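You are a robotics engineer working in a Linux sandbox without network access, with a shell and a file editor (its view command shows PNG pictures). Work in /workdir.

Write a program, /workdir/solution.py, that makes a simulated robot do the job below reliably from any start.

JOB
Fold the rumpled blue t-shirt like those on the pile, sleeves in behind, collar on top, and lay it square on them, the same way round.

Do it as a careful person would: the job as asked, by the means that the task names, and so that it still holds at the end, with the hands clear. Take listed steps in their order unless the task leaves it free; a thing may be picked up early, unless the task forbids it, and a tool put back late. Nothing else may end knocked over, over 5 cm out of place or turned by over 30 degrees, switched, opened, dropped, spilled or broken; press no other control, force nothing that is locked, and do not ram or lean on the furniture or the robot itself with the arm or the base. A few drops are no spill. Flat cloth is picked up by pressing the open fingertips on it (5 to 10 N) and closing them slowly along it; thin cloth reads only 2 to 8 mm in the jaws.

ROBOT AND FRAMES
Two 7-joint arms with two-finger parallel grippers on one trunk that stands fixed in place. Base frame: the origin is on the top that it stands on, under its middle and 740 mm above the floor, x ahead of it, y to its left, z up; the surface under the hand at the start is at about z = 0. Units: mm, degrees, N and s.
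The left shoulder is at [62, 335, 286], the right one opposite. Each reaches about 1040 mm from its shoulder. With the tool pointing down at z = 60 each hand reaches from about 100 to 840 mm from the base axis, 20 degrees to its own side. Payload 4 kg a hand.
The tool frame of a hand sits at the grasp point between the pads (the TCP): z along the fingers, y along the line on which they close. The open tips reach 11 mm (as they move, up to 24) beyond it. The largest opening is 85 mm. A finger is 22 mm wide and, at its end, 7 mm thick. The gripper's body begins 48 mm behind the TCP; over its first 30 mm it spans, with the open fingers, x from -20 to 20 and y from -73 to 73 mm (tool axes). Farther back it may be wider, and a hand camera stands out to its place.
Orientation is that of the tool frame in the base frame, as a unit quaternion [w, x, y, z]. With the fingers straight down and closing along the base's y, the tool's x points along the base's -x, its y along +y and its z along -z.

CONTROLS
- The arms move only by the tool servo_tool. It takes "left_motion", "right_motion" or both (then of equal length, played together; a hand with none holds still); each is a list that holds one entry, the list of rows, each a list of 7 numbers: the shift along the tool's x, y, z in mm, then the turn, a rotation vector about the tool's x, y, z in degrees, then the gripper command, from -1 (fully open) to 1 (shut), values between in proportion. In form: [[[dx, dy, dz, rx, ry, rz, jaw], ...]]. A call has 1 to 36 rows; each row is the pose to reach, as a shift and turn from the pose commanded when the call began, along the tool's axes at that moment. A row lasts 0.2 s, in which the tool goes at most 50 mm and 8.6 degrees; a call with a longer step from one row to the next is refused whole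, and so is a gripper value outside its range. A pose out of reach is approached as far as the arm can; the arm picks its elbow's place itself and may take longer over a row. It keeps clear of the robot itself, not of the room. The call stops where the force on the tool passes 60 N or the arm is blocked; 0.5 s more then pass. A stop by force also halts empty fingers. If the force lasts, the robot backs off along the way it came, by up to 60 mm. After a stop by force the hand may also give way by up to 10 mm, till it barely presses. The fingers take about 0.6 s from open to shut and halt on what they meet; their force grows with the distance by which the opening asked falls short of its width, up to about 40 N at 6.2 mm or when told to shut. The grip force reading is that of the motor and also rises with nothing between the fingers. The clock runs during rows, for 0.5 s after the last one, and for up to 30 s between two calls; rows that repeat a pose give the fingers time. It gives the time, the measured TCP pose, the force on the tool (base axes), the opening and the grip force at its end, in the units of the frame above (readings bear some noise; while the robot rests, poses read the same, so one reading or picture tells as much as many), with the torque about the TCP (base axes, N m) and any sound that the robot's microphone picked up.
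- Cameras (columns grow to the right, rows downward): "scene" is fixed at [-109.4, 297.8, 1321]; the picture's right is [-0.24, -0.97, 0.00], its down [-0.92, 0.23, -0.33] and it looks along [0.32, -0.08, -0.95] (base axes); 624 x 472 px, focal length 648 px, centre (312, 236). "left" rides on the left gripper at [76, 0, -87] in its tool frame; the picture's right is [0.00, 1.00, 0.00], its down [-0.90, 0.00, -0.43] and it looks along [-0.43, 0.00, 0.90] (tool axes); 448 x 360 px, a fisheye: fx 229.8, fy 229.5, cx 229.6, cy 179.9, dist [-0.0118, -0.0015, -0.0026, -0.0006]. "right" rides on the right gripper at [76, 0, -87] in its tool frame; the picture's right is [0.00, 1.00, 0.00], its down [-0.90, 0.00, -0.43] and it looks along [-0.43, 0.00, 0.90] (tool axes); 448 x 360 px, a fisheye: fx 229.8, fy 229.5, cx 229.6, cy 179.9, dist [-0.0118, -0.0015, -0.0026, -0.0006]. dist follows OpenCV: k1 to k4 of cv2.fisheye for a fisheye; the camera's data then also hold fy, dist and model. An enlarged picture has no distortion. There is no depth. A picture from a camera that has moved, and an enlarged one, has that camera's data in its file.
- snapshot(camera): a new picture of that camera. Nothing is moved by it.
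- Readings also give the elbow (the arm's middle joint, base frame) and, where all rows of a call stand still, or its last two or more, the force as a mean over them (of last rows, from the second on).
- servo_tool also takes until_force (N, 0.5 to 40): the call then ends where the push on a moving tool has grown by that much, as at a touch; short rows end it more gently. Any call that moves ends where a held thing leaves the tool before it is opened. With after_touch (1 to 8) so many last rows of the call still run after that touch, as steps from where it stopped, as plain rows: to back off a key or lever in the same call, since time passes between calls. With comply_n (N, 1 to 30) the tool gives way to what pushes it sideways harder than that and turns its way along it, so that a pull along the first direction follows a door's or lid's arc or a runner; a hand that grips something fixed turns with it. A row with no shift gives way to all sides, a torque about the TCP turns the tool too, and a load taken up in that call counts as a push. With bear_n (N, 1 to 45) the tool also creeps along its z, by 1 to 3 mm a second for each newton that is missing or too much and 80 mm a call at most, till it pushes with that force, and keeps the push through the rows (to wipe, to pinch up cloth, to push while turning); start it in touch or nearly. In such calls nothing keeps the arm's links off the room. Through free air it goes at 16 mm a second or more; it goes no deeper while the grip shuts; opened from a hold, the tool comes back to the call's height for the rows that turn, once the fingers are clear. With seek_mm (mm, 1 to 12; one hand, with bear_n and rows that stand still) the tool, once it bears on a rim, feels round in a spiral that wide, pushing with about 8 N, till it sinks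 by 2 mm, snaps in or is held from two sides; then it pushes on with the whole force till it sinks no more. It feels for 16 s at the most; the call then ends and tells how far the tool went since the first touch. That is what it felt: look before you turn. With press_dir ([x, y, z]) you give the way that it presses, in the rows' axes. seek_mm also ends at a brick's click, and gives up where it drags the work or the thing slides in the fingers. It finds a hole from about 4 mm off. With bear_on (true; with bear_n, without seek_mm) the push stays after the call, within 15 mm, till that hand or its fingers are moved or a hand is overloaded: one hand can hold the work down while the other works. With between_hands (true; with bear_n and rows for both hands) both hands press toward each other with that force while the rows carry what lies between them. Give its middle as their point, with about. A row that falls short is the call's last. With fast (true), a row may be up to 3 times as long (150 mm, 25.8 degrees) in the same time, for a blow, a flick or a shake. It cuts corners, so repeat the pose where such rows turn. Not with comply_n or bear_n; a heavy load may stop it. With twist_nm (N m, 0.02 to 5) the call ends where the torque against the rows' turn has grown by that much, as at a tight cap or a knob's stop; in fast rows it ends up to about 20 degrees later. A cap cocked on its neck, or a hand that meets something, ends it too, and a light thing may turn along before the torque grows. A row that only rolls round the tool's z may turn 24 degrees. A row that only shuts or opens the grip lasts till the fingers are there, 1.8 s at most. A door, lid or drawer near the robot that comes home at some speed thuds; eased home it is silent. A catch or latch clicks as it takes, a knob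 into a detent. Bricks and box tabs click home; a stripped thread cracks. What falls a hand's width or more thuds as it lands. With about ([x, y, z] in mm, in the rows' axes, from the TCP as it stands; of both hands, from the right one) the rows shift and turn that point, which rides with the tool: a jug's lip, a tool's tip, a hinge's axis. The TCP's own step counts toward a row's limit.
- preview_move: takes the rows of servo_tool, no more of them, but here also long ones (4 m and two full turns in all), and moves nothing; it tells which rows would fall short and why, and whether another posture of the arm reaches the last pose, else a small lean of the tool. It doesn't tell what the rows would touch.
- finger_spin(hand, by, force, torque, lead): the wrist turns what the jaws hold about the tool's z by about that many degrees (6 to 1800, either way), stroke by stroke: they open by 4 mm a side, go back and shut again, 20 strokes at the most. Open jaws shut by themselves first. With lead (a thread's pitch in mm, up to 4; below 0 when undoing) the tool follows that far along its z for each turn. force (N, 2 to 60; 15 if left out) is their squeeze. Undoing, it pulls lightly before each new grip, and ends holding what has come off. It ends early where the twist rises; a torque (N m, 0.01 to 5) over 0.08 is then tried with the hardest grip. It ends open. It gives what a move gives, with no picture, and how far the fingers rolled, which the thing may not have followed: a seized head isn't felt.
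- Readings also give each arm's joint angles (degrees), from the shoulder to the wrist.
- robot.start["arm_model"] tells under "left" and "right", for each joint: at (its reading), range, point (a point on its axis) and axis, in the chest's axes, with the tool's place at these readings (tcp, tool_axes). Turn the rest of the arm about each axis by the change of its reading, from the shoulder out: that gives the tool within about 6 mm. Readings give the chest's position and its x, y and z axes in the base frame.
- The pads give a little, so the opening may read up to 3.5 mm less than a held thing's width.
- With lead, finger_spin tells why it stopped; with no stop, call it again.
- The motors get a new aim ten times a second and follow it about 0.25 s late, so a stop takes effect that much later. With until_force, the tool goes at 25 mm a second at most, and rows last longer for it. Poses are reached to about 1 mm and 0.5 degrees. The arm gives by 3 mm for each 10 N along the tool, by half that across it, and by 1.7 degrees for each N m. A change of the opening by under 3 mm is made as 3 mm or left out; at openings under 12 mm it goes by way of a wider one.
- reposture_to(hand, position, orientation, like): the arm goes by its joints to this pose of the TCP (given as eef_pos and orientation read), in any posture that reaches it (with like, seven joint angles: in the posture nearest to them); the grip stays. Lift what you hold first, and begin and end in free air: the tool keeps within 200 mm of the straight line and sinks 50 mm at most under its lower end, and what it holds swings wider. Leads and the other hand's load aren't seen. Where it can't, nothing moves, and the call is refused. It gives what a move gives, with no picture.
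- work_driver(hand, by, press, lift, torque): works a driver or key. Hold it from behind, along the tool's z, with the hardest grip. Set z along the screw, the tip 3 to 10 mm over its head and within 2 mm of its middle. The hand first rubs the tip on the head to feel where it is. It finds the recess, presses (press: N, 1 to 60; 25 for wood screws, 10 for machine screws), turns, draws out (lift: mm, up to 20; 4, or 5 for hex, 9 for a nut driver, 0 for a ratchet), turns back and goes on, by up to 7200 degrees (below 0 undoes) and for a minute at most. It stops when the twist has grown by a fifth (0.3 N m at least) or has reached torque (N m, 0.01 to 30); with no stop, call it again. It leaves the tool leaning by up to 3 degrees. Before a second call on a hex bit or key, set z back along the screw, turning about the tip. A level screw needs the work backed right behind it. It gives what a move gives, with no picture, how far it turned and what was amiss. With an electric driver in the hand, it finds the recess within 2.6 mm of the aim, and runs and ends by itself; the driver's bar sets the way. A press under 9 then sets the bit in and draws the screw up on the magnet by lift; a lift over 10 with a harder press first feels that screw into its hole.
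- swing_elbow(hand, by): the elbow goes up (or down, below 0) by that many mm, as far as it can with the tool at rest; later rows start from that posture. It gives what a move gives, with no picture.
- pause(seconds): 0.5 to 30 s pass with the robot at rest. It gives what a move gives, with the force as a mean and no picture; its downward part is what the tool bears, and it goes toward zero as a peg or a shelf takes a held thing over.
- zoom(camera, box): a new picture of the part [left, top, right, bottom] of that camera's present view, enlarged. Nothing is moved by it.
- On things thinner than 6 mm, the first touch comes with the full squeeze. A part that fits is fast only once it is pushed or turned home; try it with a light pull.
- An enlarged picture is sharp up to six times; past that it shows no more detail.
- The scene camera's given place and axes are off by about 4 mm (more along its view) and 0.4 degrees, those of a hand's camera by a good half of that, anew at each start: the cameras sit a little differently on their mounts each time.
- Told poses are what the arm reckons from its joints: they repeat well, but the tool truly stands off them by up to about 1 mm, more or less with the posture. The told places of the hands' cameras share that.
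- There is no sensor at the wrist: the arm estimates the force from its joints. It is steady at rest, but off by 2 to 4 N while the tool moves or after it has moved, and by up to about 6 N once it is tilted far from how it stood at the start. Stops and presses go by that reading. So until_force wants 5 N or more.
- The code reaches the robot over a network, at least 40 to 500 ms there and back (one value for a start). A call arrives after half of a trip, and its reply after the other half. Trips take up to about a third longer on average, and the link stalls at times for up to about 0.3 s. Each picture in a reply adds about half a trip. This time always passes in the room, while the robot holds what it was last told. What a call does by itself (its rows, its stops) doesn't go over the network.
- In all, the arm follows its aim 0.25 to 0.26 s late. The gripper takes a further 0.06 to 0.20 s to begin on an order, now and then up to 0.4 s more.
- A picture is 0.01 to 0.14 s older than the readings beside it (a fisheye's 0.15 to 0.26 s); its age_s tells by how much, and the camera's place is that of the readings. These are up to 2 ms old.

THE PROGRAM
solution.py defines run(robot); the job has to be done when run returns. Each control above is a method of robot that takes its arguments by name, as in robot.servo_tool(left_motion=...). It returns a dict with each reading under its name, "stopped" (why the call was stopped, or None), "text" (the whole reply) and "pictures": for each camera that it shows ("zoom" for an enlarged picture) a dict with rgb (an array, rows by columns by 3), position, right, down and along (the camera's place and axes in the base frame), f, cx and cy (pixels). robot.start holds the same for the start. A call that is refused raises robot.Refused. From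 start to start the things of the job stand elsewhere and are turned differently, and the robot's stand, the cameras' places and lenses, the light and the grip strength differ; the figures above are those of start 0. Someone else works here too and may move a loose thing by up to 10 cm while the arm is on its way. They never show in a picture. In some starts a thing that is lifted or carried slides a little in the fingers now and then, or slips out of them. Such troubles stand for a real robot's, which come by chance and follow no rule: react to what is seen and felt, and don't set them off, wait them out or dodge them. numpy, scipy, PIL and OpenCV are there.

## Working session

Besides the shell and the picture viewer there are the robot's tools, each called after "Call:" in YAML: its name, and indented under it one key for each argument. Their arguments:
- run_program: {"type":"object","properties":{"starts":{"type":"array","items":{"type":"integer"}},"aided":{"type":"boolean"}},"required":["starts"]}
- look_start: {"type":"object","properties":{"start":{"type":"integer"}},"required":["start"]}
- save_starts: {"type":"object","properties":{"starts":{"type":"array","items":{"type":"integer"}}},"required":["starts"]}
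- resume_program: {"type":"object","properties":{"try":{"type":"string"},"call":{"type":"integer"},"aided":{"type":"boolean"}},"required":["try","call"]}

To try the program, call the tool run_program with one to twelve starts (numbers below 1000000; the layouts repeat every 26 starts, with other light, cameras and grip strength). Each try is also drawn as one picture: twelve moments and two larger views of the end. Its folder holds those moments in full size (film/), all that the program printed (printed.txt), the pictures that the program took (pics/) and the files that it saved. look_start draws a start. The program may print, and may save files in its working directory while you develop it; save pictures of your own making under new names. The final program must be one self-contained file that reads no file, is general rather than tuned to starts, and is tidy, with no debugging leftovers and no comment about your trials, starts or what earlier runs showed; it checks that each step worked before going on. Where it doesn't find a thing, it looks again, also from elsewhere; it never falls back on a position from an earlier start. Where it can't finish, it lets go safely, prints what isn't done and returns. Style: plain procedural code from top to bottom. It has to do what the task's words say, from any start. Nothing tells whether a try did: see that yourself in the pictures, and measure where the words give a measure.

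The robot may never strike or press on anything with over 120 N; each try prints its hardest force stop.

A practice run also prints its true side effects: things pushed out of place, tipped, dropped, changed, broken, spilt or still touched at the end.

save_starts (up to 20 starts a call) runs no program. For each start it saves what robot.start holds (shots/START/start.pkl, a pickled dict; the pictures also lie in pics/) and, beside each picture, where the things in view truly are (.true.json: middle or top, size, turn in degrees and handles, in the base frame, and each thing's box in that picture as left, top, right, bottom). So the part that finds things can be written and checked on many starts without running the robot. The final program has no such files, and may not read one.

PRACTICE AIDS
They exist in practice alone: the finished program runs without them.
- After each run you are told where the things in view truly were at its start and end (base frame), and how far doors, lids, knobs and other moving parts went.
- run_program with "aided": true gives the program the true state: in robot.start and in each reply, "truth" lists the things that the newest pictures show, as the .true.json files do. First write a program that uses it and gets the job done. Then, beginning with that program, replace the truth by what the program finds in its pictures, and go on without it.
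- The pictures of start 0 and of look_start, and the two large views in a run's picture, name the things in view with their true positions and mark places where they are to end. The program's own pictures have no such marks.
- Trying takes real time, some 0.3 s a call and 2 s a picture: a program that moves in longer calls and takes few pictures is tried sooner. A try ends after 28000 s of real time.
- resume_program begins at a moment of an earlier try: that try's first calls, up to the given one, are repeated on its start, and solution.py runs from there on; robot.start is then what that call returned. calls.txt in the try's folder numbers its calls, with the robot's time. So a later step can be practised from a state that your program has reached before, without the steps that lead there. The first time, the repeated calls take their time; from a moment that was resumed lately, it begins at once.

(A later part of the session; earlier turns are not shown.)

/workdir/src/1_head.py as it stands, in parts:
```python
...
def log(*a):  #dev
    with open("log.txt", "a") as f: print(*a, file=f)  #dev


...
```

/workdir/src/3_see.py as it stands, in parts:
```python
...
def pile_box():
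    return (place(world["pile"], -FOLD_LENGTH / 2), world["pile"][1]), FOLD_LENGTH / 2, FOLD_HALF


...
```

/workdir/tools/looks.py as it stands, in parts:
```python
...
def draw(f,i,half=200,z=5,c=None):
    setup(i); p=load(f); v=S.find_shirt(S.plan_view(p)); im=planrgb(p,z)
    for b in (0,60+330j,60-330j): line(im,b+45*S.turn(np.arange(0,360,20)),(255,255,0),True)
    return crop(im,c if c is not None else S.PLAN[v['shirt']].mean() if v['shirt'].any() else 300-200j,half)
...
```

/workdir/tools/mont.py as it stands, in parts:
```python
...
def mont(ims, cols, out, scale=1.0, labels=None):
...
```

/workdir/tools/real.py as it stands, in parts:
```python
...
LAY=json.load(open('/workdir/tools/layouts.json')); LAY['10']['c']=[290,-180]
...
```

```bash
cd /workdir; for i in 1 7 8 11 12 13 16 18 25 2 4 17; do echo "== $i $(grep -o 'real [0-9]*' runs/009_start$i/log.txt | tail -1)"; grep -v "^ \|^yoke\|^print\|^table\|^trail\|^tip\|^{\|^weighed\|^run\|^Trace\|^Time\|^$" runs/009_start$i/log.txt | sed 's/np.float64//g' | cut -c1-130; done
```

```text
== 1 real 3606
pile [501,-449]@61.7 miss 4.4 0.28
heap right [173,-102]
tail top 520 landing 200
tail top 790 landing 112
spread left [290,-250]@-144.0 -1 cost 42
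taut 735
shoulders cost 0
lay flat [272,81]@89.2 down [[392,39],[151,73]] [[-41,-124],[-41,124]] to [176,-220]@-146.0 cost 24
expected flat [176,-220]@-146.0 None None
corner left [142,-58]
tail top 790 landing 6
spread left [274,-236]@-147.5 -1 cost 52
taut 805
shoulders cost 0
lay flat [382,70]@80.0 down [[530,-15],[211,49]] [[-60,-166],[-60,166]] to [178,-278]@-138.0 cost 24
expected flat [178,-278]@-138.0 None ('[-9,-1]', (1.5))
waist [206,194] cost 60
length fold [184,-271]@-136.5 [[566,-144],[339,95]] [[0,171],[0,-159]] to [294,26]@121.5 cost 44
expected doubled [294,26]@121.5 ('[32,-1]', (-1.5)) None
shoulders cost 0
lay flat [278,54]@120.0 up [[446,84],[170,-75]] [[-60,-167],[-60,167]] to [178,-278]@-138.0 cost 24
expected flat [178,-278]@-138.0 None ('[-10,6]', (3.1))
waist [205,203] cost 36
length fold [190,-276]@-134.9 [[567,-138],[327,101]] [[0,170],[0,-168]] to [296,24]@121.0 cost 43
expected doubled [296,24]@121.0 ('[17,-19]', (-3.5)) ('[10,-20]', (-2.9))
lengths [360.  nan 364.]
pile [502,-443]@61.4 miss 4.2 0.27
side fold [306,45]@118.2 1 left cost 7 [[224,-103],[341,-322]] to [589,-284]@61.4 [[420,-297],[302,-515]]
final ('[2,-2]', (2.1))
== 7 real 3030
pile [496,-407]@34.0 miss 3.9 0.27
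heap right [197,-77]
tail top 520 landing 201
tail top 790 landing 107
spread left [290,-264]@-145.0 -1 cost 38
taut 737
shoulders cost 0
lay flat [289,63]@84.9 down [[436,-7],[129,49]] [[-55,-155],[-55,155]] to [200,-250]@-130.0 cost 51
expected flat [200,-250]@-130.0 None ('[-13,-1]', (-2.5))
waist [191,162] cost 201
corner left [98,-22]
tail top 790 landing 60
spread left [284,-258]@-146.5 -1 cost 43
taut 769
shoulders cost 0
lay flat [328,20]@81.2 down [[474,-60],[162,-7]] [[-60,-167],[-60,167]] to [200,-250]@-130.0 cost 51
expected flat [200,-250]@-130.0 None ('[-7,-2]', (-0.5))
waist [215,201] cost 12
length fold [202,-243]@-130.5 [[576,-84],[313,141]] [[0,180],[0,-166]] to [308,74]@119.0 cost 101
leans [0,30]
expected doubled [308,74]@119.0 ('[30,7]', (-1.1)) ('[20,11]', (0.5))
lengths [ nan  nan 374.]
pile [505,-418]@36.3 miss 3.8 0.27
side fold [288,92]@118.7 1 left cost 19 [[219,-78],[333,-285]] to [656,-307]@36.3 [[478,-261],[288,-401]]
leans [30,0]
final ('[-5,-11]', (-0.6))
== 8 real 2952
pile [468,-512]@46.1 miss 4.7 0.28
heap right [225,-95]
tail top 520 landing 121
tail top 790 landing 32
spread left [274,-236]@-147.5 -1 cost 34
taut 801
shoulders cost 0
lay flat [361,78]@81.3 down [[530,-19],[168,47]] [[-69,-186],[-69,186]] to [152,-268]@-146.0 cost 46
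expected flat [152,-268]@-146.0 None None
corner left [152,85]
tail top 790 landing 39
spread left [276,-236]@-147.5 -1 cost 34
taut 715
shoulders cost 0
lay flat [439,51]@74.4 down [[589,-63],[250,47]] [[-69,-186],[-69,186]] to [152,-268]@-146.0 cost 46
expected flat [152,-268]@-146.0 None ('[-19,-2]', (2.2))
waist [217,202] cost 3
length fold [167,-256]@-143.8 [[580,-204],[350,110]] [[0,202],[0,-187]] to [338,34]@114.5 cost 100
expected doubled [338,34]@114.5 ('[34,8]', (1.9)) ('[40,14]', (1.1))
lengths [379.  nan 393.]
pile [471,-510]@46.6 miss 4.5 0.26
side fold [313,63]@117.5 1 left cost 18 [[252,-127],[355,-325]] to [604,-370]@46.6 [[404,-374],[251,-537]]
final ('[12,3]', (-0.5))
== 11 real 2424
pile [471,-410]@33.7 miss 4.8 0.27
heap right [152,-100]
tail top 520 landing 233
tail top 402 landing 138
tail top 790 landing 81
spread left [284,-258]@-146.5 -1 cost 33
taut 750
shoulders cost 0
lay flat [244,65]@73.8 down [[386,-10],[97,35]] [[-50,-144],[-50,144]] to [186,-260]@-131.5 cost 70
expected flat [186,-260]@-131.5 None ('[4,25]', (3.5))
waist [187,163] cost 210
corner left [112,-32]
tail top 790 landing 50
spread left [280,-254]@-147.5 -1 cost 36
taut 709
== 12 real 2303
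pile [508,-368]@39.6 miss 3.3 0.30
pile [509,-368]@39.7 miss 3.4 0.29
heap right [214,-72]
tail top 520 landing 200
tail top 790 landing 50
spread left [632,-414]@-21.0 1 cost 47
taut 761
corner left [575,-115]
tail top 790 landing 5
spread left [274,-250]@-149.0 -1 cost 54
taut 752
corner left [255,145]
TROUBLE the left hand has lost the shirt
corner left [98,25]
tail top 790 landing 39
spread left [632,-414]@-21.0 1 cost 50
taut 746
== 13 real 2304
pile [505,-366]@39.9 miss 3.5 0.31
heap right [151,-103]
tail top 520 landing 169
tail top 790 landing 65
spread left [284,-256]@-146.5 -1 cost 46
taut 746
shoulders cost 0
lay flat [267,62]@84.1 down [[388,5],[140,73]] [[-41,-123],[-41,123]] to [212,-230]@-130.5 cost 73
expected flat [212,-230]@-130.5 None None
corner left [272,-258]
tail top 790 landing 122
spread left [290,-250]@-144.0 -1 cost 40
taut 672
== 16 real 2131
pile [507,-412]@44.7 miss 3.9 0.31
pile [508,-410]@44.4 miss 4.0 0.29
heap right [133,-138]
tail top 520 landing 100
tail top 790 landing 7
spread left [274,-244]@-147.5 -1 cost 53
taut 803
shoulders cost 0
lay flat [399,72]@80.0 down [[564,-27],[209,44]] [[-69,-186],[-69,186]] to [192,-244]@-133.5 cost 37
expected flat [192,-244]@-133.5 None ('[-16,-5]', (0.2))
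waist [224,202] cost 0
length fold [199,-229]@-133.3 [[586,-94],[327,151]] [[0,189],[0,-167]] to [312,64]@118.5 cost 74
leans [0,30]
expected doubled [312,64]@118.5 ('[34,4]', (-2.0)) ('[32,5]', (-0.5))
lengths [ nan  nan 385.]
pile [509,-409]@44.7 miss 4.3 0.28
side fold [292,91]@117.2 1 left cost 23 [[229,-97],[332,-297]] to [646,-273]@44.7 [[448,-269],[288,-428]]
leans [30,0]
final ('[1,-4]', (0.9))
== 18 real 90
pile [470,-441]@61.7 miss 4.3 0.27
== 25 real 3682
pile [476,-460]@53.1 miss 4.4 0.28
heap right [179,-145]
tail top 520 landing 84
tail top 790 landing 45
spread left [280,-242]@-146.5 -1 cost 39
taut 809
shoulders cost 0
lay flat [414,85]@79.3 down [[580,-17],[220,59]] [[-69,-186],[-69,186]] to [166,-264]@-141.5 cost 30
expected flat [166,-264]@-141.5 None ('[2,-7]', (-2.2))
waist [220,212] cost 0
length fold [160,-260]@-143.7 [[563,-194],[348,98]] [[0,185],[0,-177]] to [324,34]@116.5 cost 60
leans [0,30]
expected doubled [324,34]@116.5 ('[40,-5]', (0.4)) None
shoulders cost 0
lay flat [310,72]@116.9 up [[507,101],[169,-68]] [[-69,-187],[-69,187]] to [166,-264]@-141.5 cost 30
expected flat [166,-264]@-141.5 ('[-5,-1]', (1.1)) ('[-10,1]', (1.7))
waist [212,203] cost 15
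length fold [172,-259]@-140.1 [[564,-162],[343,103]] [[0,177],[0,-168]] to [324,16]@116.5 cost 60
leans [0,30]
expected doubled [324,16]@116.5 ('[19,0]', (2.3)) None
shoulders cost 0
lay flat [315,33]@118.8 up [[506,61],[180,-107]] [[-69,-186],[-69,186]] to [166,-264]@-141.5 cost 30
expected flat [166,-264]@-141.5 ('[2,-5]', (1.2)) ('[-5,-2]', (1.2))
waist [223,206] cost 0
length fold [165,-261]@-140.3 [[565,-173],[336,103]] [[0,188],[0,-171]] to [342,14]@113.5 cost 62
leans [0,30]
expected doubled [342,14]@113.5 ('[18,5]', (-0.2)) None
shoulders cost 0
lay flat [330,28]@113.3 up [[518,36],[192,-99]] [[-65,-177],[-65,177]] to [166,-262]@-142.0 cost 30
expected flat [166,-262]@-142.0 ('[4,-6]', (3.5)) ('[-4,-2]', (3.0))
waist [217,205] cost 0
length fold [164,-259]@-138.7 [[557,-156],[325,109]] [[0,182],[0,-170]] to [342,6]@113.5 cost 60
leans [0,30]
expected doubled [342,6]@113.5 ('[21,0]', (-0.5)) None
shoulders cost 0
== 2 real 2423
pile [386,170]@-166.9 miss 4.4 0.24
heap right [325,-382]
tail top 520 landing 75
tail top 790 landing 27
spread left [230,-422]@-160.0 -1 cost 70
taut 805
shoulders cost 7
lay flat [428,-183]@60.1 down [[549,-325],[247,-144]] [[-69,-187],[-69,187]] to [86,-344]@176.0 cost 219
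expected flat [86,-344]@176.0 None ('[6,-2]', (0.3))
waist [245,199] cost 0
length fold [80,-342]@176.3 [[428,-595],[455,-182]] [[0,230],[0,-184]] to [304,-36]@117.5 cost 507
leans [0,30]
expected doubled [304,-36]@117.5 None ('[35,9]', (0.2))
lengths [385. 378. 377.]
pile [385,167]@-165.4 miss 4.1 0.24
side fold [280,-9]@116.8 -1 left cost 82 [[465,-60],[569,-265]] to [201,119]@-165.4 [[289,289],[511,347]]
leans [30,0]
TROUBLE the left arm fell short
== 4 real 2148
pile [376,156]@-175.6 miss 4.5 0.27
heap right [395,-298]
tail top 520 landing 64
tail top 790 landing 29
spread left [234,-406]@-159.0 -1 cost 70
taut 820
shoulders cost 0
lay flat [456,-92]@56.7 down [[560,-232],[290,-38]] [[-60,-166],[-60,166]] to [122,-350]@178.0 cost 155
expected flat [122,-350]@178.0 None ('[2,-10]', (-1.1))
waist [244,206] cost 0
length fold [121,-340]@176.9 [[473,-569],[494,-189]] [[0,209],[0,-171]] to [300,-40]@115.0 cost 330
expected doubled [300,-40]@115.0 None ('[25,8]', (-0.2))
lengths [380. 374. 372.]
pile [376,154]@-175.6 miss 4.7 0.27
side fold [282,-20]@113.9 -1 left cost 25 [[460,-71],[555,-286]] to [189,140]@-175.6 [[296,290],[530,308]]
final ('[3,-12]', (-4.5))
== 17 real 2121
pile [367,181]@-169.2 miss 3.6 0.25
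heap right [384,-361]
tail top 520 landing 59
tail top 790 landing 5
spread left [186,-400]@-167.0 -1 cost 70
taut 838
shoulders cost 0
lay flat [427,-134]@52.0 down [[526,-299],[246,-68]] [[-69,-186],[-69,186]] to [86,-344]@176.0 cost 168
expected flat [86,-344]@176.0 None ('[-25,-3]', (0.9))
waist [241,208] cost 0
length fold [111,-342]@176.9 [[463,-588],[485,-169]] [[0,226],[0,-193]] to [306,-30]@117.5 cost 404
expected doubled [306,-30]@117.5 None ('[35,20]', (0.7))
lengths [387. 381. 384.]
pile [367,177]@-169.0 miss 3.8 0.24
side fold [272,-8]@117.9 -1 left cost 52 [[461,-62],[567,-262]] to [178,141]@-169.0 [[285,306],[507,349]]
leans [30,0]
final ('[11,-8]', (-2.2))
```

```bash
cd /workdir; cat > tools/seq.py <<'E'
# seq.py RUN starts... : plan views of every look at the shirt, one row a start
import sys; sys.path[:0]=['/workdir/tools']
from looks import *
def looks(d):
    L=open(d+'/log.txt').read().split('\n'); fs={c:sorted(glob.glob(d+f'/pics/*_{c}.png'))[1:] for c in('left','right','scene')}; k={c:0 for c in fs}; out=[]; last=None
    for j,l in enumerate(L):
        m=re.match(r'\s+(\d+) snap (\w+)',l)
        if not m: continue
        c=m.group(2); f=fs[c][k[c]] if k[c]<len(fs[c]) else None; k[c]+=1
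        if c!='scene': last=(f,int(m.group(1)))
        elif last and last[1]==int(m.group(1))-1:
            what=next((x for x in L[j+1:] if re.match('heap|corner|lay flat|length fold|side fold|final|Trace',x)),'end')
            out.append((last[0],what.split()[0],last[1]))
    return out
if __name__=='__main__':
    rows=[]
    for i in sys.argv[2:]:
        rows.append([(draw(f,int(i),200,55 if w=='final' else 5,S.pile_box()[0][0] if 0 else (complex(*LAY[str(int(i)%26)]['pile'][0]) if w=='final' else None)),f'{i}.{n} {w}') for f,w,n in looks(f'/workdir/runs/{sys.argv[1]}_start{i}')[1:] if f])
    n=max(map(len,rows)); z=np.zeros((400,400,3),np.uint8)
    flat=[x for r in rows for x in r+[(z,'')]*(n-len(r))]
    mont([x[0] for x in flat],n,'/workdir/view/a.png',min(1,1900/400/n),[x[1] for x in flat])
E
python3 tools/seq.py 009 16 2 4 17
```

```text
(no output)
```

View /workdir/view/a.png

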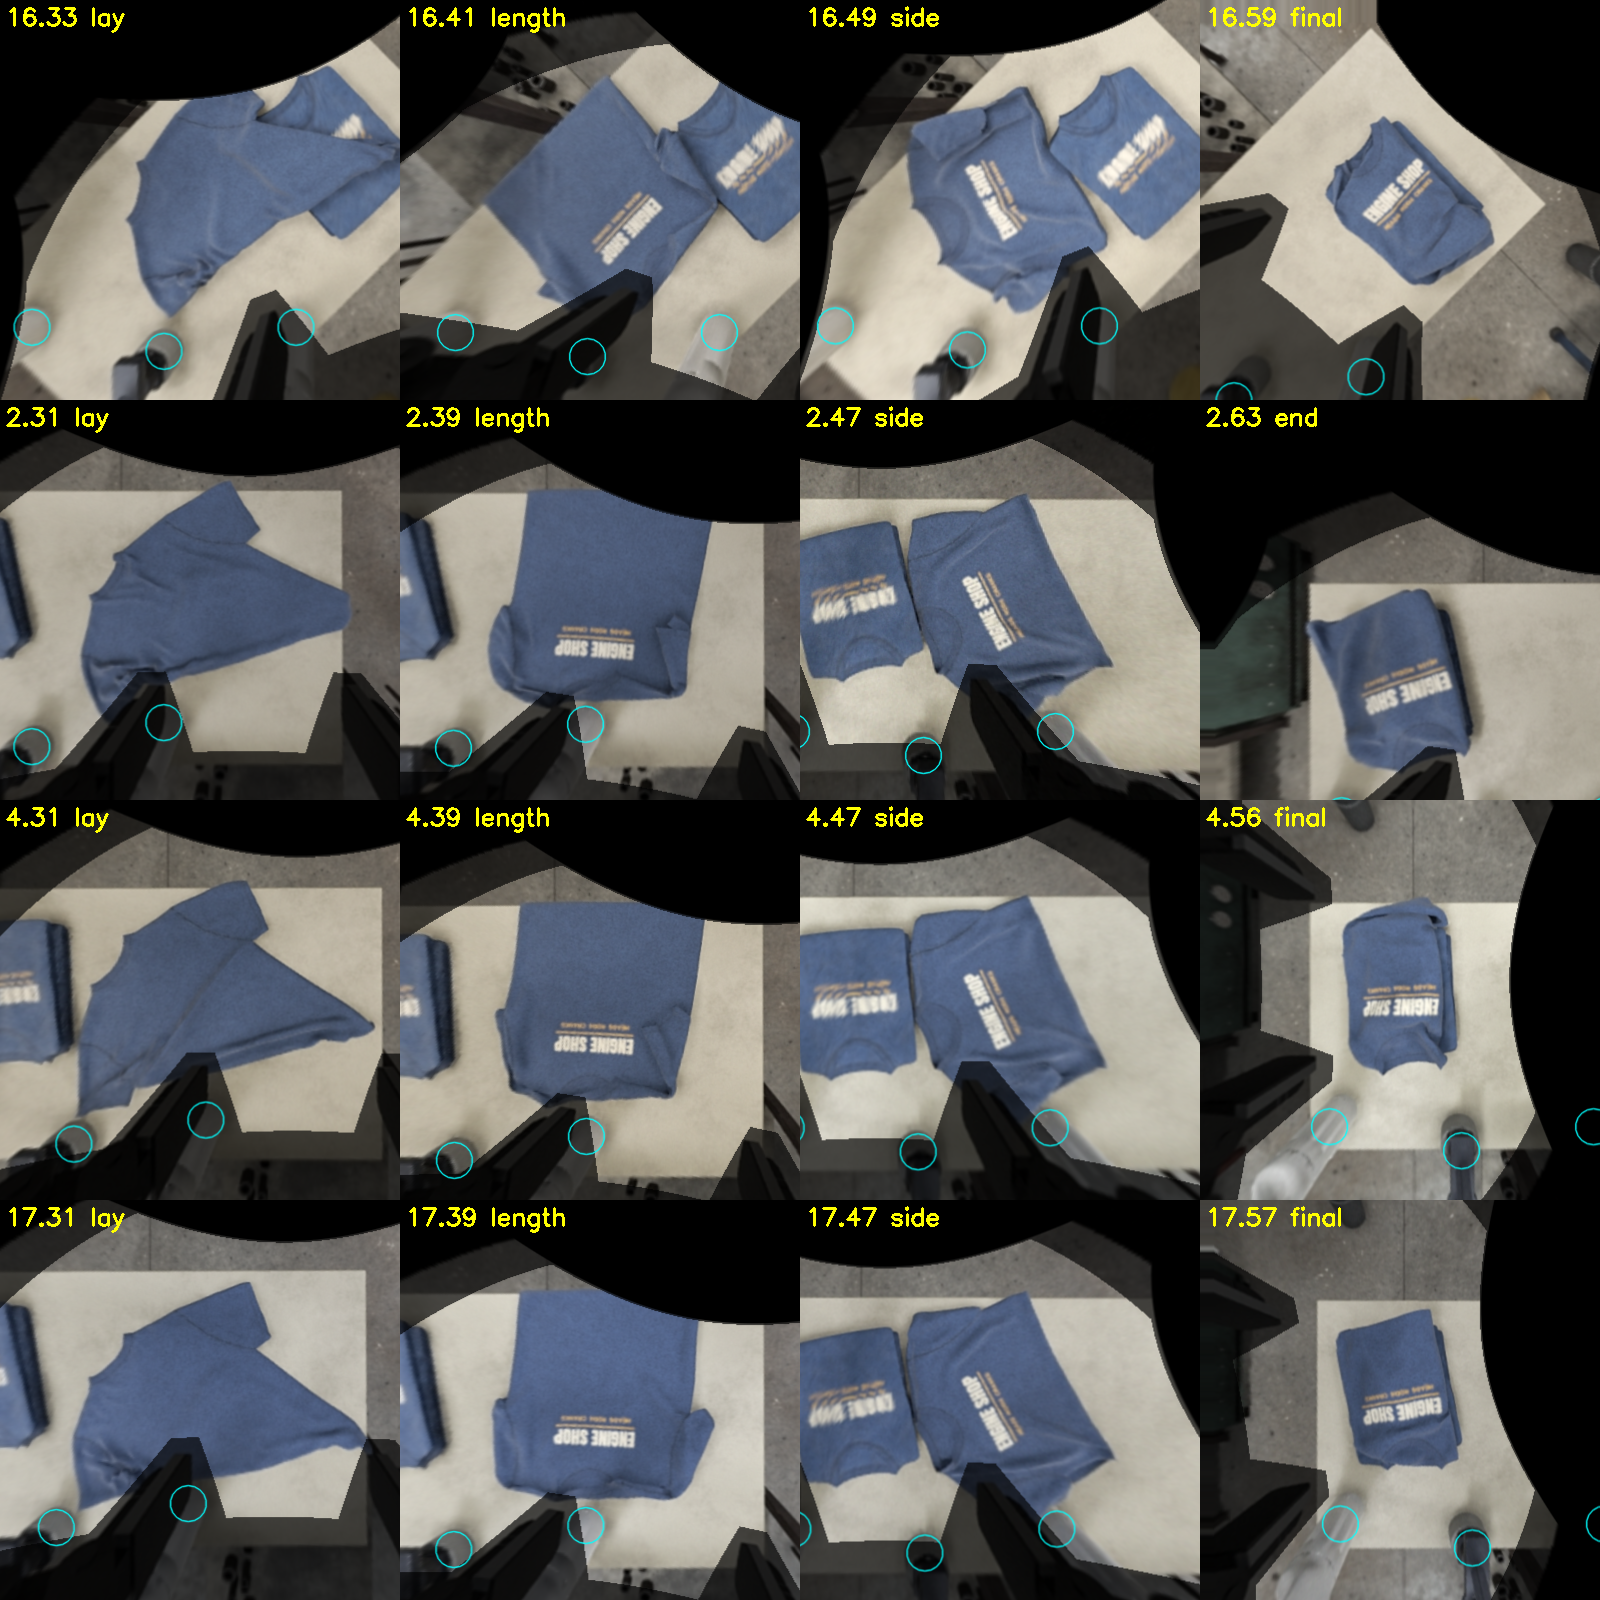

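```bash
cd /workdir; python3 tools/seq.py 009 1 7 8 25
```

```text
(no output)
```

View /workdir/view/a.png

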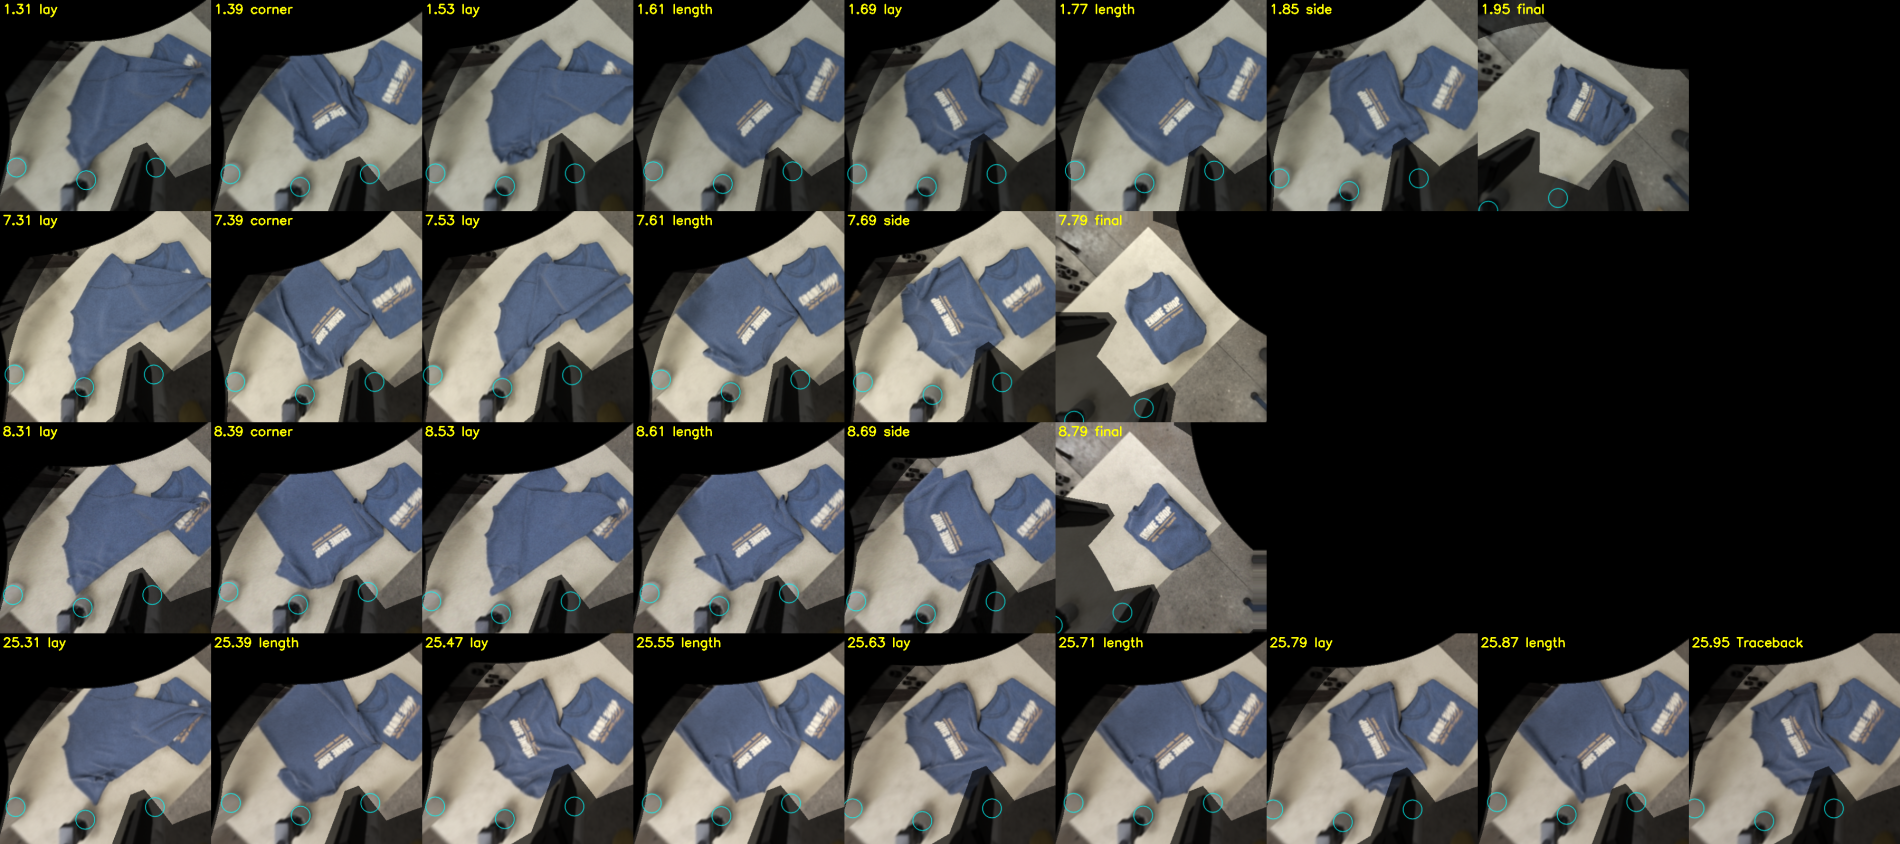

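View /workdir/runs/009_start17/film.png

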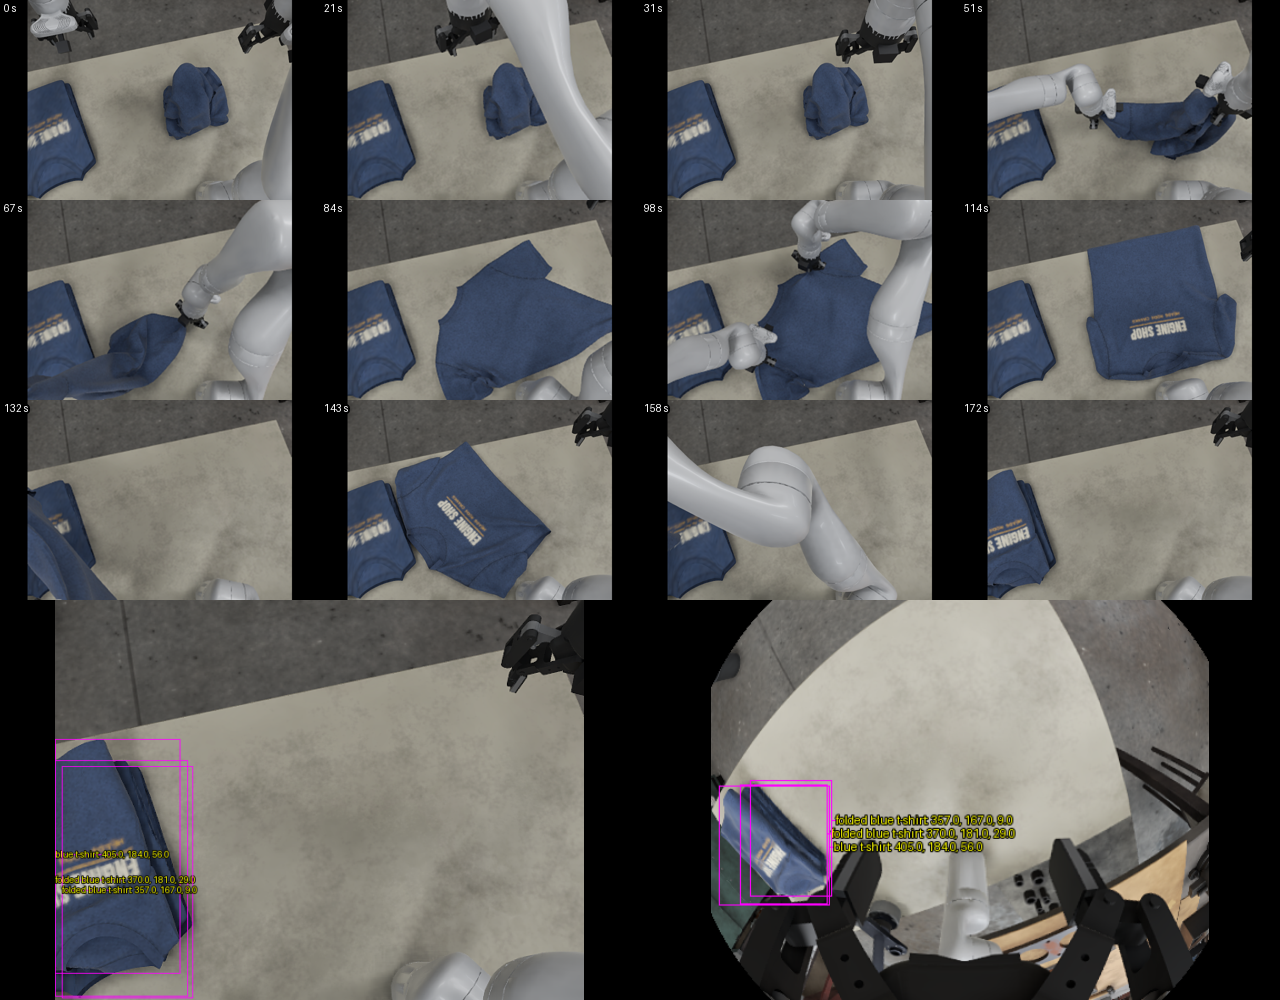

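```bash
cd /workdir; ls; ls src tools runs; wc -l src/*; cat mk.sh
```

```text
__pycache__
exp
mk.sh
pics
runs
shots
solution.py
src
start0
tools
view
runs:
002_start1
004_start4
005_start10
005_start17
005_start2
005_start4
007_start10
007_start17
007_start2
007_start28
007_start30
007_start36
007_start4
007_start43
007_start54
007_start56
007_start62
007_start69
008_start1
008_start10
008_start11
008_start12
008_start13
008_start17
008_start2
008_start22
008_start25
008_start4
008_start7
008_start8
009_start1
009_start11
009_start12
009_start13
009_start16
009_start17
009_start18
009_start2
009_start25
009_start4
009_start7
009_start8

src:
1_head.py
2_move.py
3_see.py
4_plan.py
5_job.py
6_dev.py

tools:
cloth.py
fake.py
geo.py
kin.py
lanes.py
lay.py
layouts.json
layouts.py
lg.sh
looks.py
mock.py
mont.py
plans.py
prints.json
prints.py
prints2.py
real.py
seq.py
tails.py
yk.py
yk2.py
   89 src/1_head.py
  208 src/2_move.py
  213 src/3_see.py
  113 src/4_plan.py
  472 src/5_job.py
    6 src/6_dev.py
 1101 total
#!/bin/sh
cd /workdir; cat src/[1-6]_*.py > solution.py; python3 -m py_compile solution.py
```

```bash
cd /workdir; cat src/1_head.py src/2_move.py
```

```text
"""Fold a rumpled t-shirt like those on the pile and lay it square on them.

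The shirt is shaken out by taking its lowest point from hand to hand, and laid
down so that its shoulders show. Hung from the shoulders, it is laid down
doubled to the length of the pile. Hung from one side fold, it is laid on the
pile so that both sides and sleeves end behind. A look after each step decides
the next one.

Places on the table are complex numbers x + iy, in mm. A frame is a pair
(origin, unit direction). A shirt's frame has its origin between the two neck
points, and its direction points out of the collar.
"""
import cv2
import numpy as np
from scipy import ndimage
from scipy.spatial.transform import Rotation
import time, traceback  #dev

HANDS = ("left", "right")
OTHER = {"left": "right", "right": "left"}
OUTWARD = {"left": 1, "right": -1}

# Robot: links, fingertips past the TCP, the camera post between the arms.
SHOULDER_Z, UPPER_ARM, FOREARM, HAND, TIPS = 286, 421, 314, 334, 24
POST = -25 + 0j
LOOK_Z = 400
OPEN, NARROW, SHUT = 85, 50, 0

# Garment: its pattern, and its size when folded.
SHIRT_LENGTH, SHIRT_HALF, SLEEVE_HALF = 660, 245, 349
NECK_HALF, NECK_DIP, SHOULDER_SLOPE = 73, 25, 0.473
PRINT_DOWN, PRINT_WIDTH, PRINT_HEIGHT = 168, 196, 38
FOLD_LENGTH, FOLD_HALF, PILE_Z = 364, 142, 39

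# Laying: how far the hands travel, and how far from the middle they take the waist.
SPREAD_RUN, FLAT_RUN, WAIST_GRIP = 480, 480, 195

# The plan view into which pictures are drawn.
CELL, CORNER, CELLS = 2.5, -650 - 950j, 640
PLAN = CORNER + CELL * (np.arange(CELLS)[:, None] + 1j * np.arange(CELLS))

rig = {}
world = {}
V = {}  #dev


def log(*a):  #dev
    with open("log.txt", "a") as f: print(*a, file=f)  #dev


def ri(a):  #dev
    a = np.asarray(a)  #dev
    if np.iscomplexobj(a): a = np.stack([a.real, a.imag], -1)  #dev
    return str(np.round(a).astype(int).tolist()).replace(" ", "")  #dev


def fr(f):  #dev
    return f"{ri(f[0])}@{bearing(f[1]):.1f}"  #dev


def turn(degrees):
    return np.exp(1j * np.radians(degrees))


def bearing(vector):
    return np.degrees(np.angle(vector))


def near(angle, middle, period=360):
    """The equivalent of an angle that lies nearest to middle."""
    return middle + (angle - middle + period / 2) % period - period / 2


def over(value, limit=0):
    return np.maximum(value - limit, 0)


def place(frame, points):
    return frame[0] + frame[1] * points


def local(frame, points):
    return (points - frame[0]) / frame[1]


def mesh(along, across):
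    return (np.asarray(along)[:, None] + 1j * np.asarray(across)).ravel()


# ------------------------------------------------------------------ moving
# A hand's state is [x, y, z of the shut fingertips, yaw, gap, lean x, lean y].

def aim(point=None, z=np.nan, yaw=np.nan, gap=np.nan, lean=None):
    """A goal for a hand; what is left out stays as it is."""
    point, lean = (complex(np.nan, np.nan) if v is None else v for v in (point, lean))
    return np.array([point.real, point.imag, z, yaw, gap, lean.real, lean.imag])


def leg(goals, step=45, rows=1, paired=False):
    """One stretch of a move: mm a row, least rows, and whether cloth joins the hands."""
    return goals, step, rows, paired


def both(**goal):
    return {hand: aim(**goal) for hand in HANDS}


def spot(hand):
    return complex(*rig["state"][hand][:2])


def heading(hand, point):
    """Bearing from the arm's base, with the seam of the angle toward the post."""
    return near(bearing(point - rig["base"][hand]), 80 * OUTWARD[hand])


def least_tilt(radius, z):
    """The smallest outward tilt of the tool with which the arm gets there in comfort."""
    tilt = np.radians(np.arange(-35, 95, 0.5))
    out = radius[:, None] - HAND * np.sin(tilt)
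    up = z[:, None] + HAND * np.cos(tilt) - SHOULDER_Z
    span = np.hypot(out, up)
    elbow = np.arccos(np.clip((span ** 2 - UPPER_ARM ** 2 - FOREARM ** 2) / (2 * UPPER_ARM * FOREARM), -1, 1))
    shoulder = np.arctan2(out, up) - np.arctan2(FOREARM * np.sin(elbow), UPPER_ARM + FOREARM * np.cos(elbow))
    wrist = np.degrees(np.pi - tilt - shoulder - elbow)
    cost = over(span, 715) + over(270, span) + 5 * over(wrist, 104) + 1e-3 * abs(tilt)
    return np.degrees(tilt[np.argmin(cost, axis=1)])


def poses(hand, states):
    """TCP positions and orientations for rows of states."""
    out = states[:, 0] + 1j * states[:, 1] - rig["base"][hand]
    lean = least_tilt(abs(out), states[:, 2]) * out / abs(out) + states[:, 5] + 1j * states[:, 6]
    level = np.zeros(len(states))
    rotation = (Rotation.from_rotvec(np.c_[lean.imag, -lean.real, level], degrees=True)
                * Rotation.from_rotvec(np.c_[level, level, states[:, 3]], degrees=True)
                * Rotation.from_rotvec([np.pi, 0, 0]))
    return states[:, :3] - rotation.apply([0, 0, TIPS]), rotation


def measured(hand):
    w, x, y, z = rig["reading"][hand + "_orientation"]
    return np.array(rig["reading"][hand + "_eef_pos"], float), Rotation.from_quat([x, y, z, w])


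def resync(hand):
    """Take the hand's state from its reading."""
    position, rotation = rig["sent"][hand] = measured(hand)
    state = rig["state"][hand]
    state[:3] = position + rotation.apply([0, 0, TIPS])
    x, y, z = rotation.apply([0, 0, 1])
    lean = np.degrees(np.arccos(np.clip(-z, -1, 1))) * turn(bearing(complex(x, y)))
    upright = Rotation.from_rotvec([-lean.imag, lean.real, 0], degrees=True) * rotation
    state[3] = near(bearing(complex(*upright.apply([1, 0, 0])[:2])), state[3])
    out = spot(hand) - rig["base"][hand]
    lean -= least_tilt(np.array([abs(out)]), state[2:3])[0] * out / abs(out)
    state[5:] = lean.real, lean.imag


def keep(reply):
    rig["reading"] = {**rig["reading"], **reply}
    r = rig["reading"]; rig["n"] = rig.get("n", 0) + 1  #dev
    log(" ", rig["n"], "t", r["t"], "real %.0f" % (time.time() - rig["t0"]), r.get("stopped") or "", *[f"{h[0]}{ri(r[h + '_eef_pos'])} f{ri(r[h + '_contact_force'])} o{r[h + '_opening']} J{ri(r[h + '_joint angles'])}" for h in HANDS])  #dev
    return reply


def between(start, end, shares, paired):
    """States on the way: round each arm's base, or round the middle of a pair."""
    states = {hand: start[hand] + shares[:, None] * (end[hand] - start[hand]) for hand in start}
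    for hand in start:
        a, b = complex(*start[hand][:2]), complex(*end[hand][:2])
        if paired:
            centre_a, centre_b = (complex(*(s["left"] + s["right"])[:2]) / 2 for s in (start, end))
            middle = bearing(OUTWARD[hand] * 1j)
        else:
            centre_a = centre_b = rig["base"][hand]
            middle = 80 * OUTWARD[hand]
        a, b = a - centre_a, b - centre_b
        swing = near(bearing(b), middle) - near(bearing(a), middle)
        point = centre_a + shares * (centre_b - centre_a) + a * (1 + shares * (abs(b / a) - 1)) * turn(shares * swing)
        states[hand][:, 0], states[hand][:, 1] = point.real, point.imag
    return states


def send(paths, options):
    """Play up to 36 states a hand. Tells why the call stopped, if it did."""
    motions, ends = {}, {}
    for hand, states in paths.items():
        positions, rotations = poses(hand, states)
        position, rotation = rig["sent"][hand]
        rows = np.c_[rotation.inv().apply(positions - position),
                     (rotation.inv() * rotations).as_rotvec(degrees=True),
                     np.clip(1 - 2 * states[:, 4] / OPEN, -1, 1)]
        motions[hand + "_motion"] = [rows.tolist()]
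        ends[hand] = positions[-1], rotations[-1]
    try:
        stopped = keep(rig["robot"].servo_tool(**motions, **options))["stopped"]
    except rig["robot"].Refused as refusal:
        log("REFUSED", refusal)  #dev
        keep(rig["robot"].pause(seconds=0.5))
        stopped = str(refusal)
    for hand, (position, rotation) in ends.items():
        rig["state"][hand], rig["sent"][hand] = paths[hand][-1].copy(), (position, rotation)
        true_position, true_rotation = measured(hand)
        miss = np.linalg.norm(true_position - position)
        if stopped or "bear_n" in options or miss > 4 or (true_rotation.inv() * rotation).magnitude() > 0.025:
            if "bear_n" not in options: log("   OFF", hand, ri(true_position - position), round(np.degrees((true_rotation.inv() * rotation).magnitude()), 1), [l[:200] for l in rig["reading"]["text"].split("\n") if "row" in l])  #dev
            resync(hand)
        if miss > 60 and not stopped and "bear_n" not in options:
            stopped = "the %s arm fell short" % hand
    return stopped


def move(*legs, **options):
    """Play legs one after another. A stop raises RuntimeError, unless a touch was asked for."""
    now = {hand: rig["state"][hand] for hand in HANDS if any(hand in one[0] for one in legs)}
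    fast = max(one[1] for one in legs) > 48
    paths = {hand: [] for hand in now}
    shares = np.linspace(0, 1, 61)
    for goals, step, rows, paired in legs:
        end = {hand: np.where(np.isnan(goals.get(hand, aim())), now[hand], goals.get(hand, aim())) for hand in now}
        need = np.full(60, (rows - 1e-6) / 60)
        for hand, states in between(now, end, shares, paired).items():
            positions, rotations = poses(hand, states)
            shift = np.maximum(np.linalg.norm(np.diff(states[:, :3], axis=0), axis=1) / step,
                               np.linalg.norm(np.diff(positions, axis=0), axis=1) / (130 if fast else 47))
            twist = np.degrees((rotations[:-1].inv() * rotations[1:]).magnitude()) / (14 if fast else 7)
            need = np.maximum(need, np.maximum(shift, twist))
        total = np.r_[0, np.cumsum(need)]
        count = int(np.ceil(total[-1]))
        at_rows = np.interp(np.arange(1, count + 1) / count * total[-1], total, shares)
        for hand, states in between(now, end, at_rows, paired).items():
            paths[hand].extend(states)
        now = end
    if fast:
        options["fast"] = True
    for first in range(0, max(map(len, paths.values())), 36):
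        stopped = send({hand: np.array(path[first:first + 36]) for hand, path in paths.items()}, options)
        if stopped and "until_force" in options:
            return
        if stopped:
            raise RuntimeError(stopped)


def rest(hand):
    """The goal at which an empty hand is out of the way."""
    out = near(30 * OUTWARD[hand], 0)
    return aim(rig["base"][hand] + 340 * turn(out), LOOK_Z, out, OPEN, 0j)


def straighten(hand):
    """Bring the arm by its joints to rest, in a posture that leaves the wrist room to turn."""
    state = rest(hand)
    positions, rotations = poses(hand, state[None])
    x, y, z, w = rotations[0].as_quat().tolist()
    keep(rig["robot"].reposture_to(hand=hand, position=positions[0].tolist(), orientation=[w, x, y, z],
                                   like=[-OUTWARD[hand] * float(state[3]), 5, 0, 85, 0, 90, 0]))
    rig["state"][hand] = state
    resync(hand)


def holds(hand):
    return rig["state"][hand][4] == SHUT and rig["reading"][hand + "_opening"] > 0.5


def check_hold(*hands):
    for hand in hands:
        if not holds(hand):
            raise RuntimeError("the %s hand has lost the shirt" % hand)


def pinch(points, closings, floor=0, spin=None, gap=NARROW, shifts=None):
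    """Press open fingertips on the cloth at points, and shut them along closings.

    spin is the turn relative to its arm that each hand has ahead of it.
    """
    above = {}
    for hand, point in points.items():
        ahead = spin[hand] if spin else 0
        above[hand] = aim(point, 240, near(bearing(closings[hand]) + 90, heading(hand, point) - ahead / 2, 180), gap, 0j)
    move(leg(above, 100), leg({hand: aim(z=floor + 55) for hand in points}, 70),
         leg({hand: aim(z=floor + 16) for hand in points}, 30), leg({hand: aim(z=floor + 3) for hand in points}, 10))
    shifts = shifts or {}
    try:
        move(leg({hand: aim() for hand in points}, rows=2),
             leg({hand: aim(spot(hand) + 0.6 * shifts.get(hand, 0), gap=20) for hand in points}, rows=3),
             leg({hand: aim(spot(hand) + shifts.get(hand, 0), gap=SHUT) for hand in points}), bear_n=7)
    except RuntimeError:
        move(leg({hand: aim(gap=SHUT) for hand in points}))
    check_hold(*points)


def letting_go(hands, gap=40):
    """Legs that open the hands and lift them off the cloth."""
    return leg({hand: aim(gap=gap) for hand in hands}, rows=2), leg({hand: aim(z=190) for hand in hands}, 45)
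```

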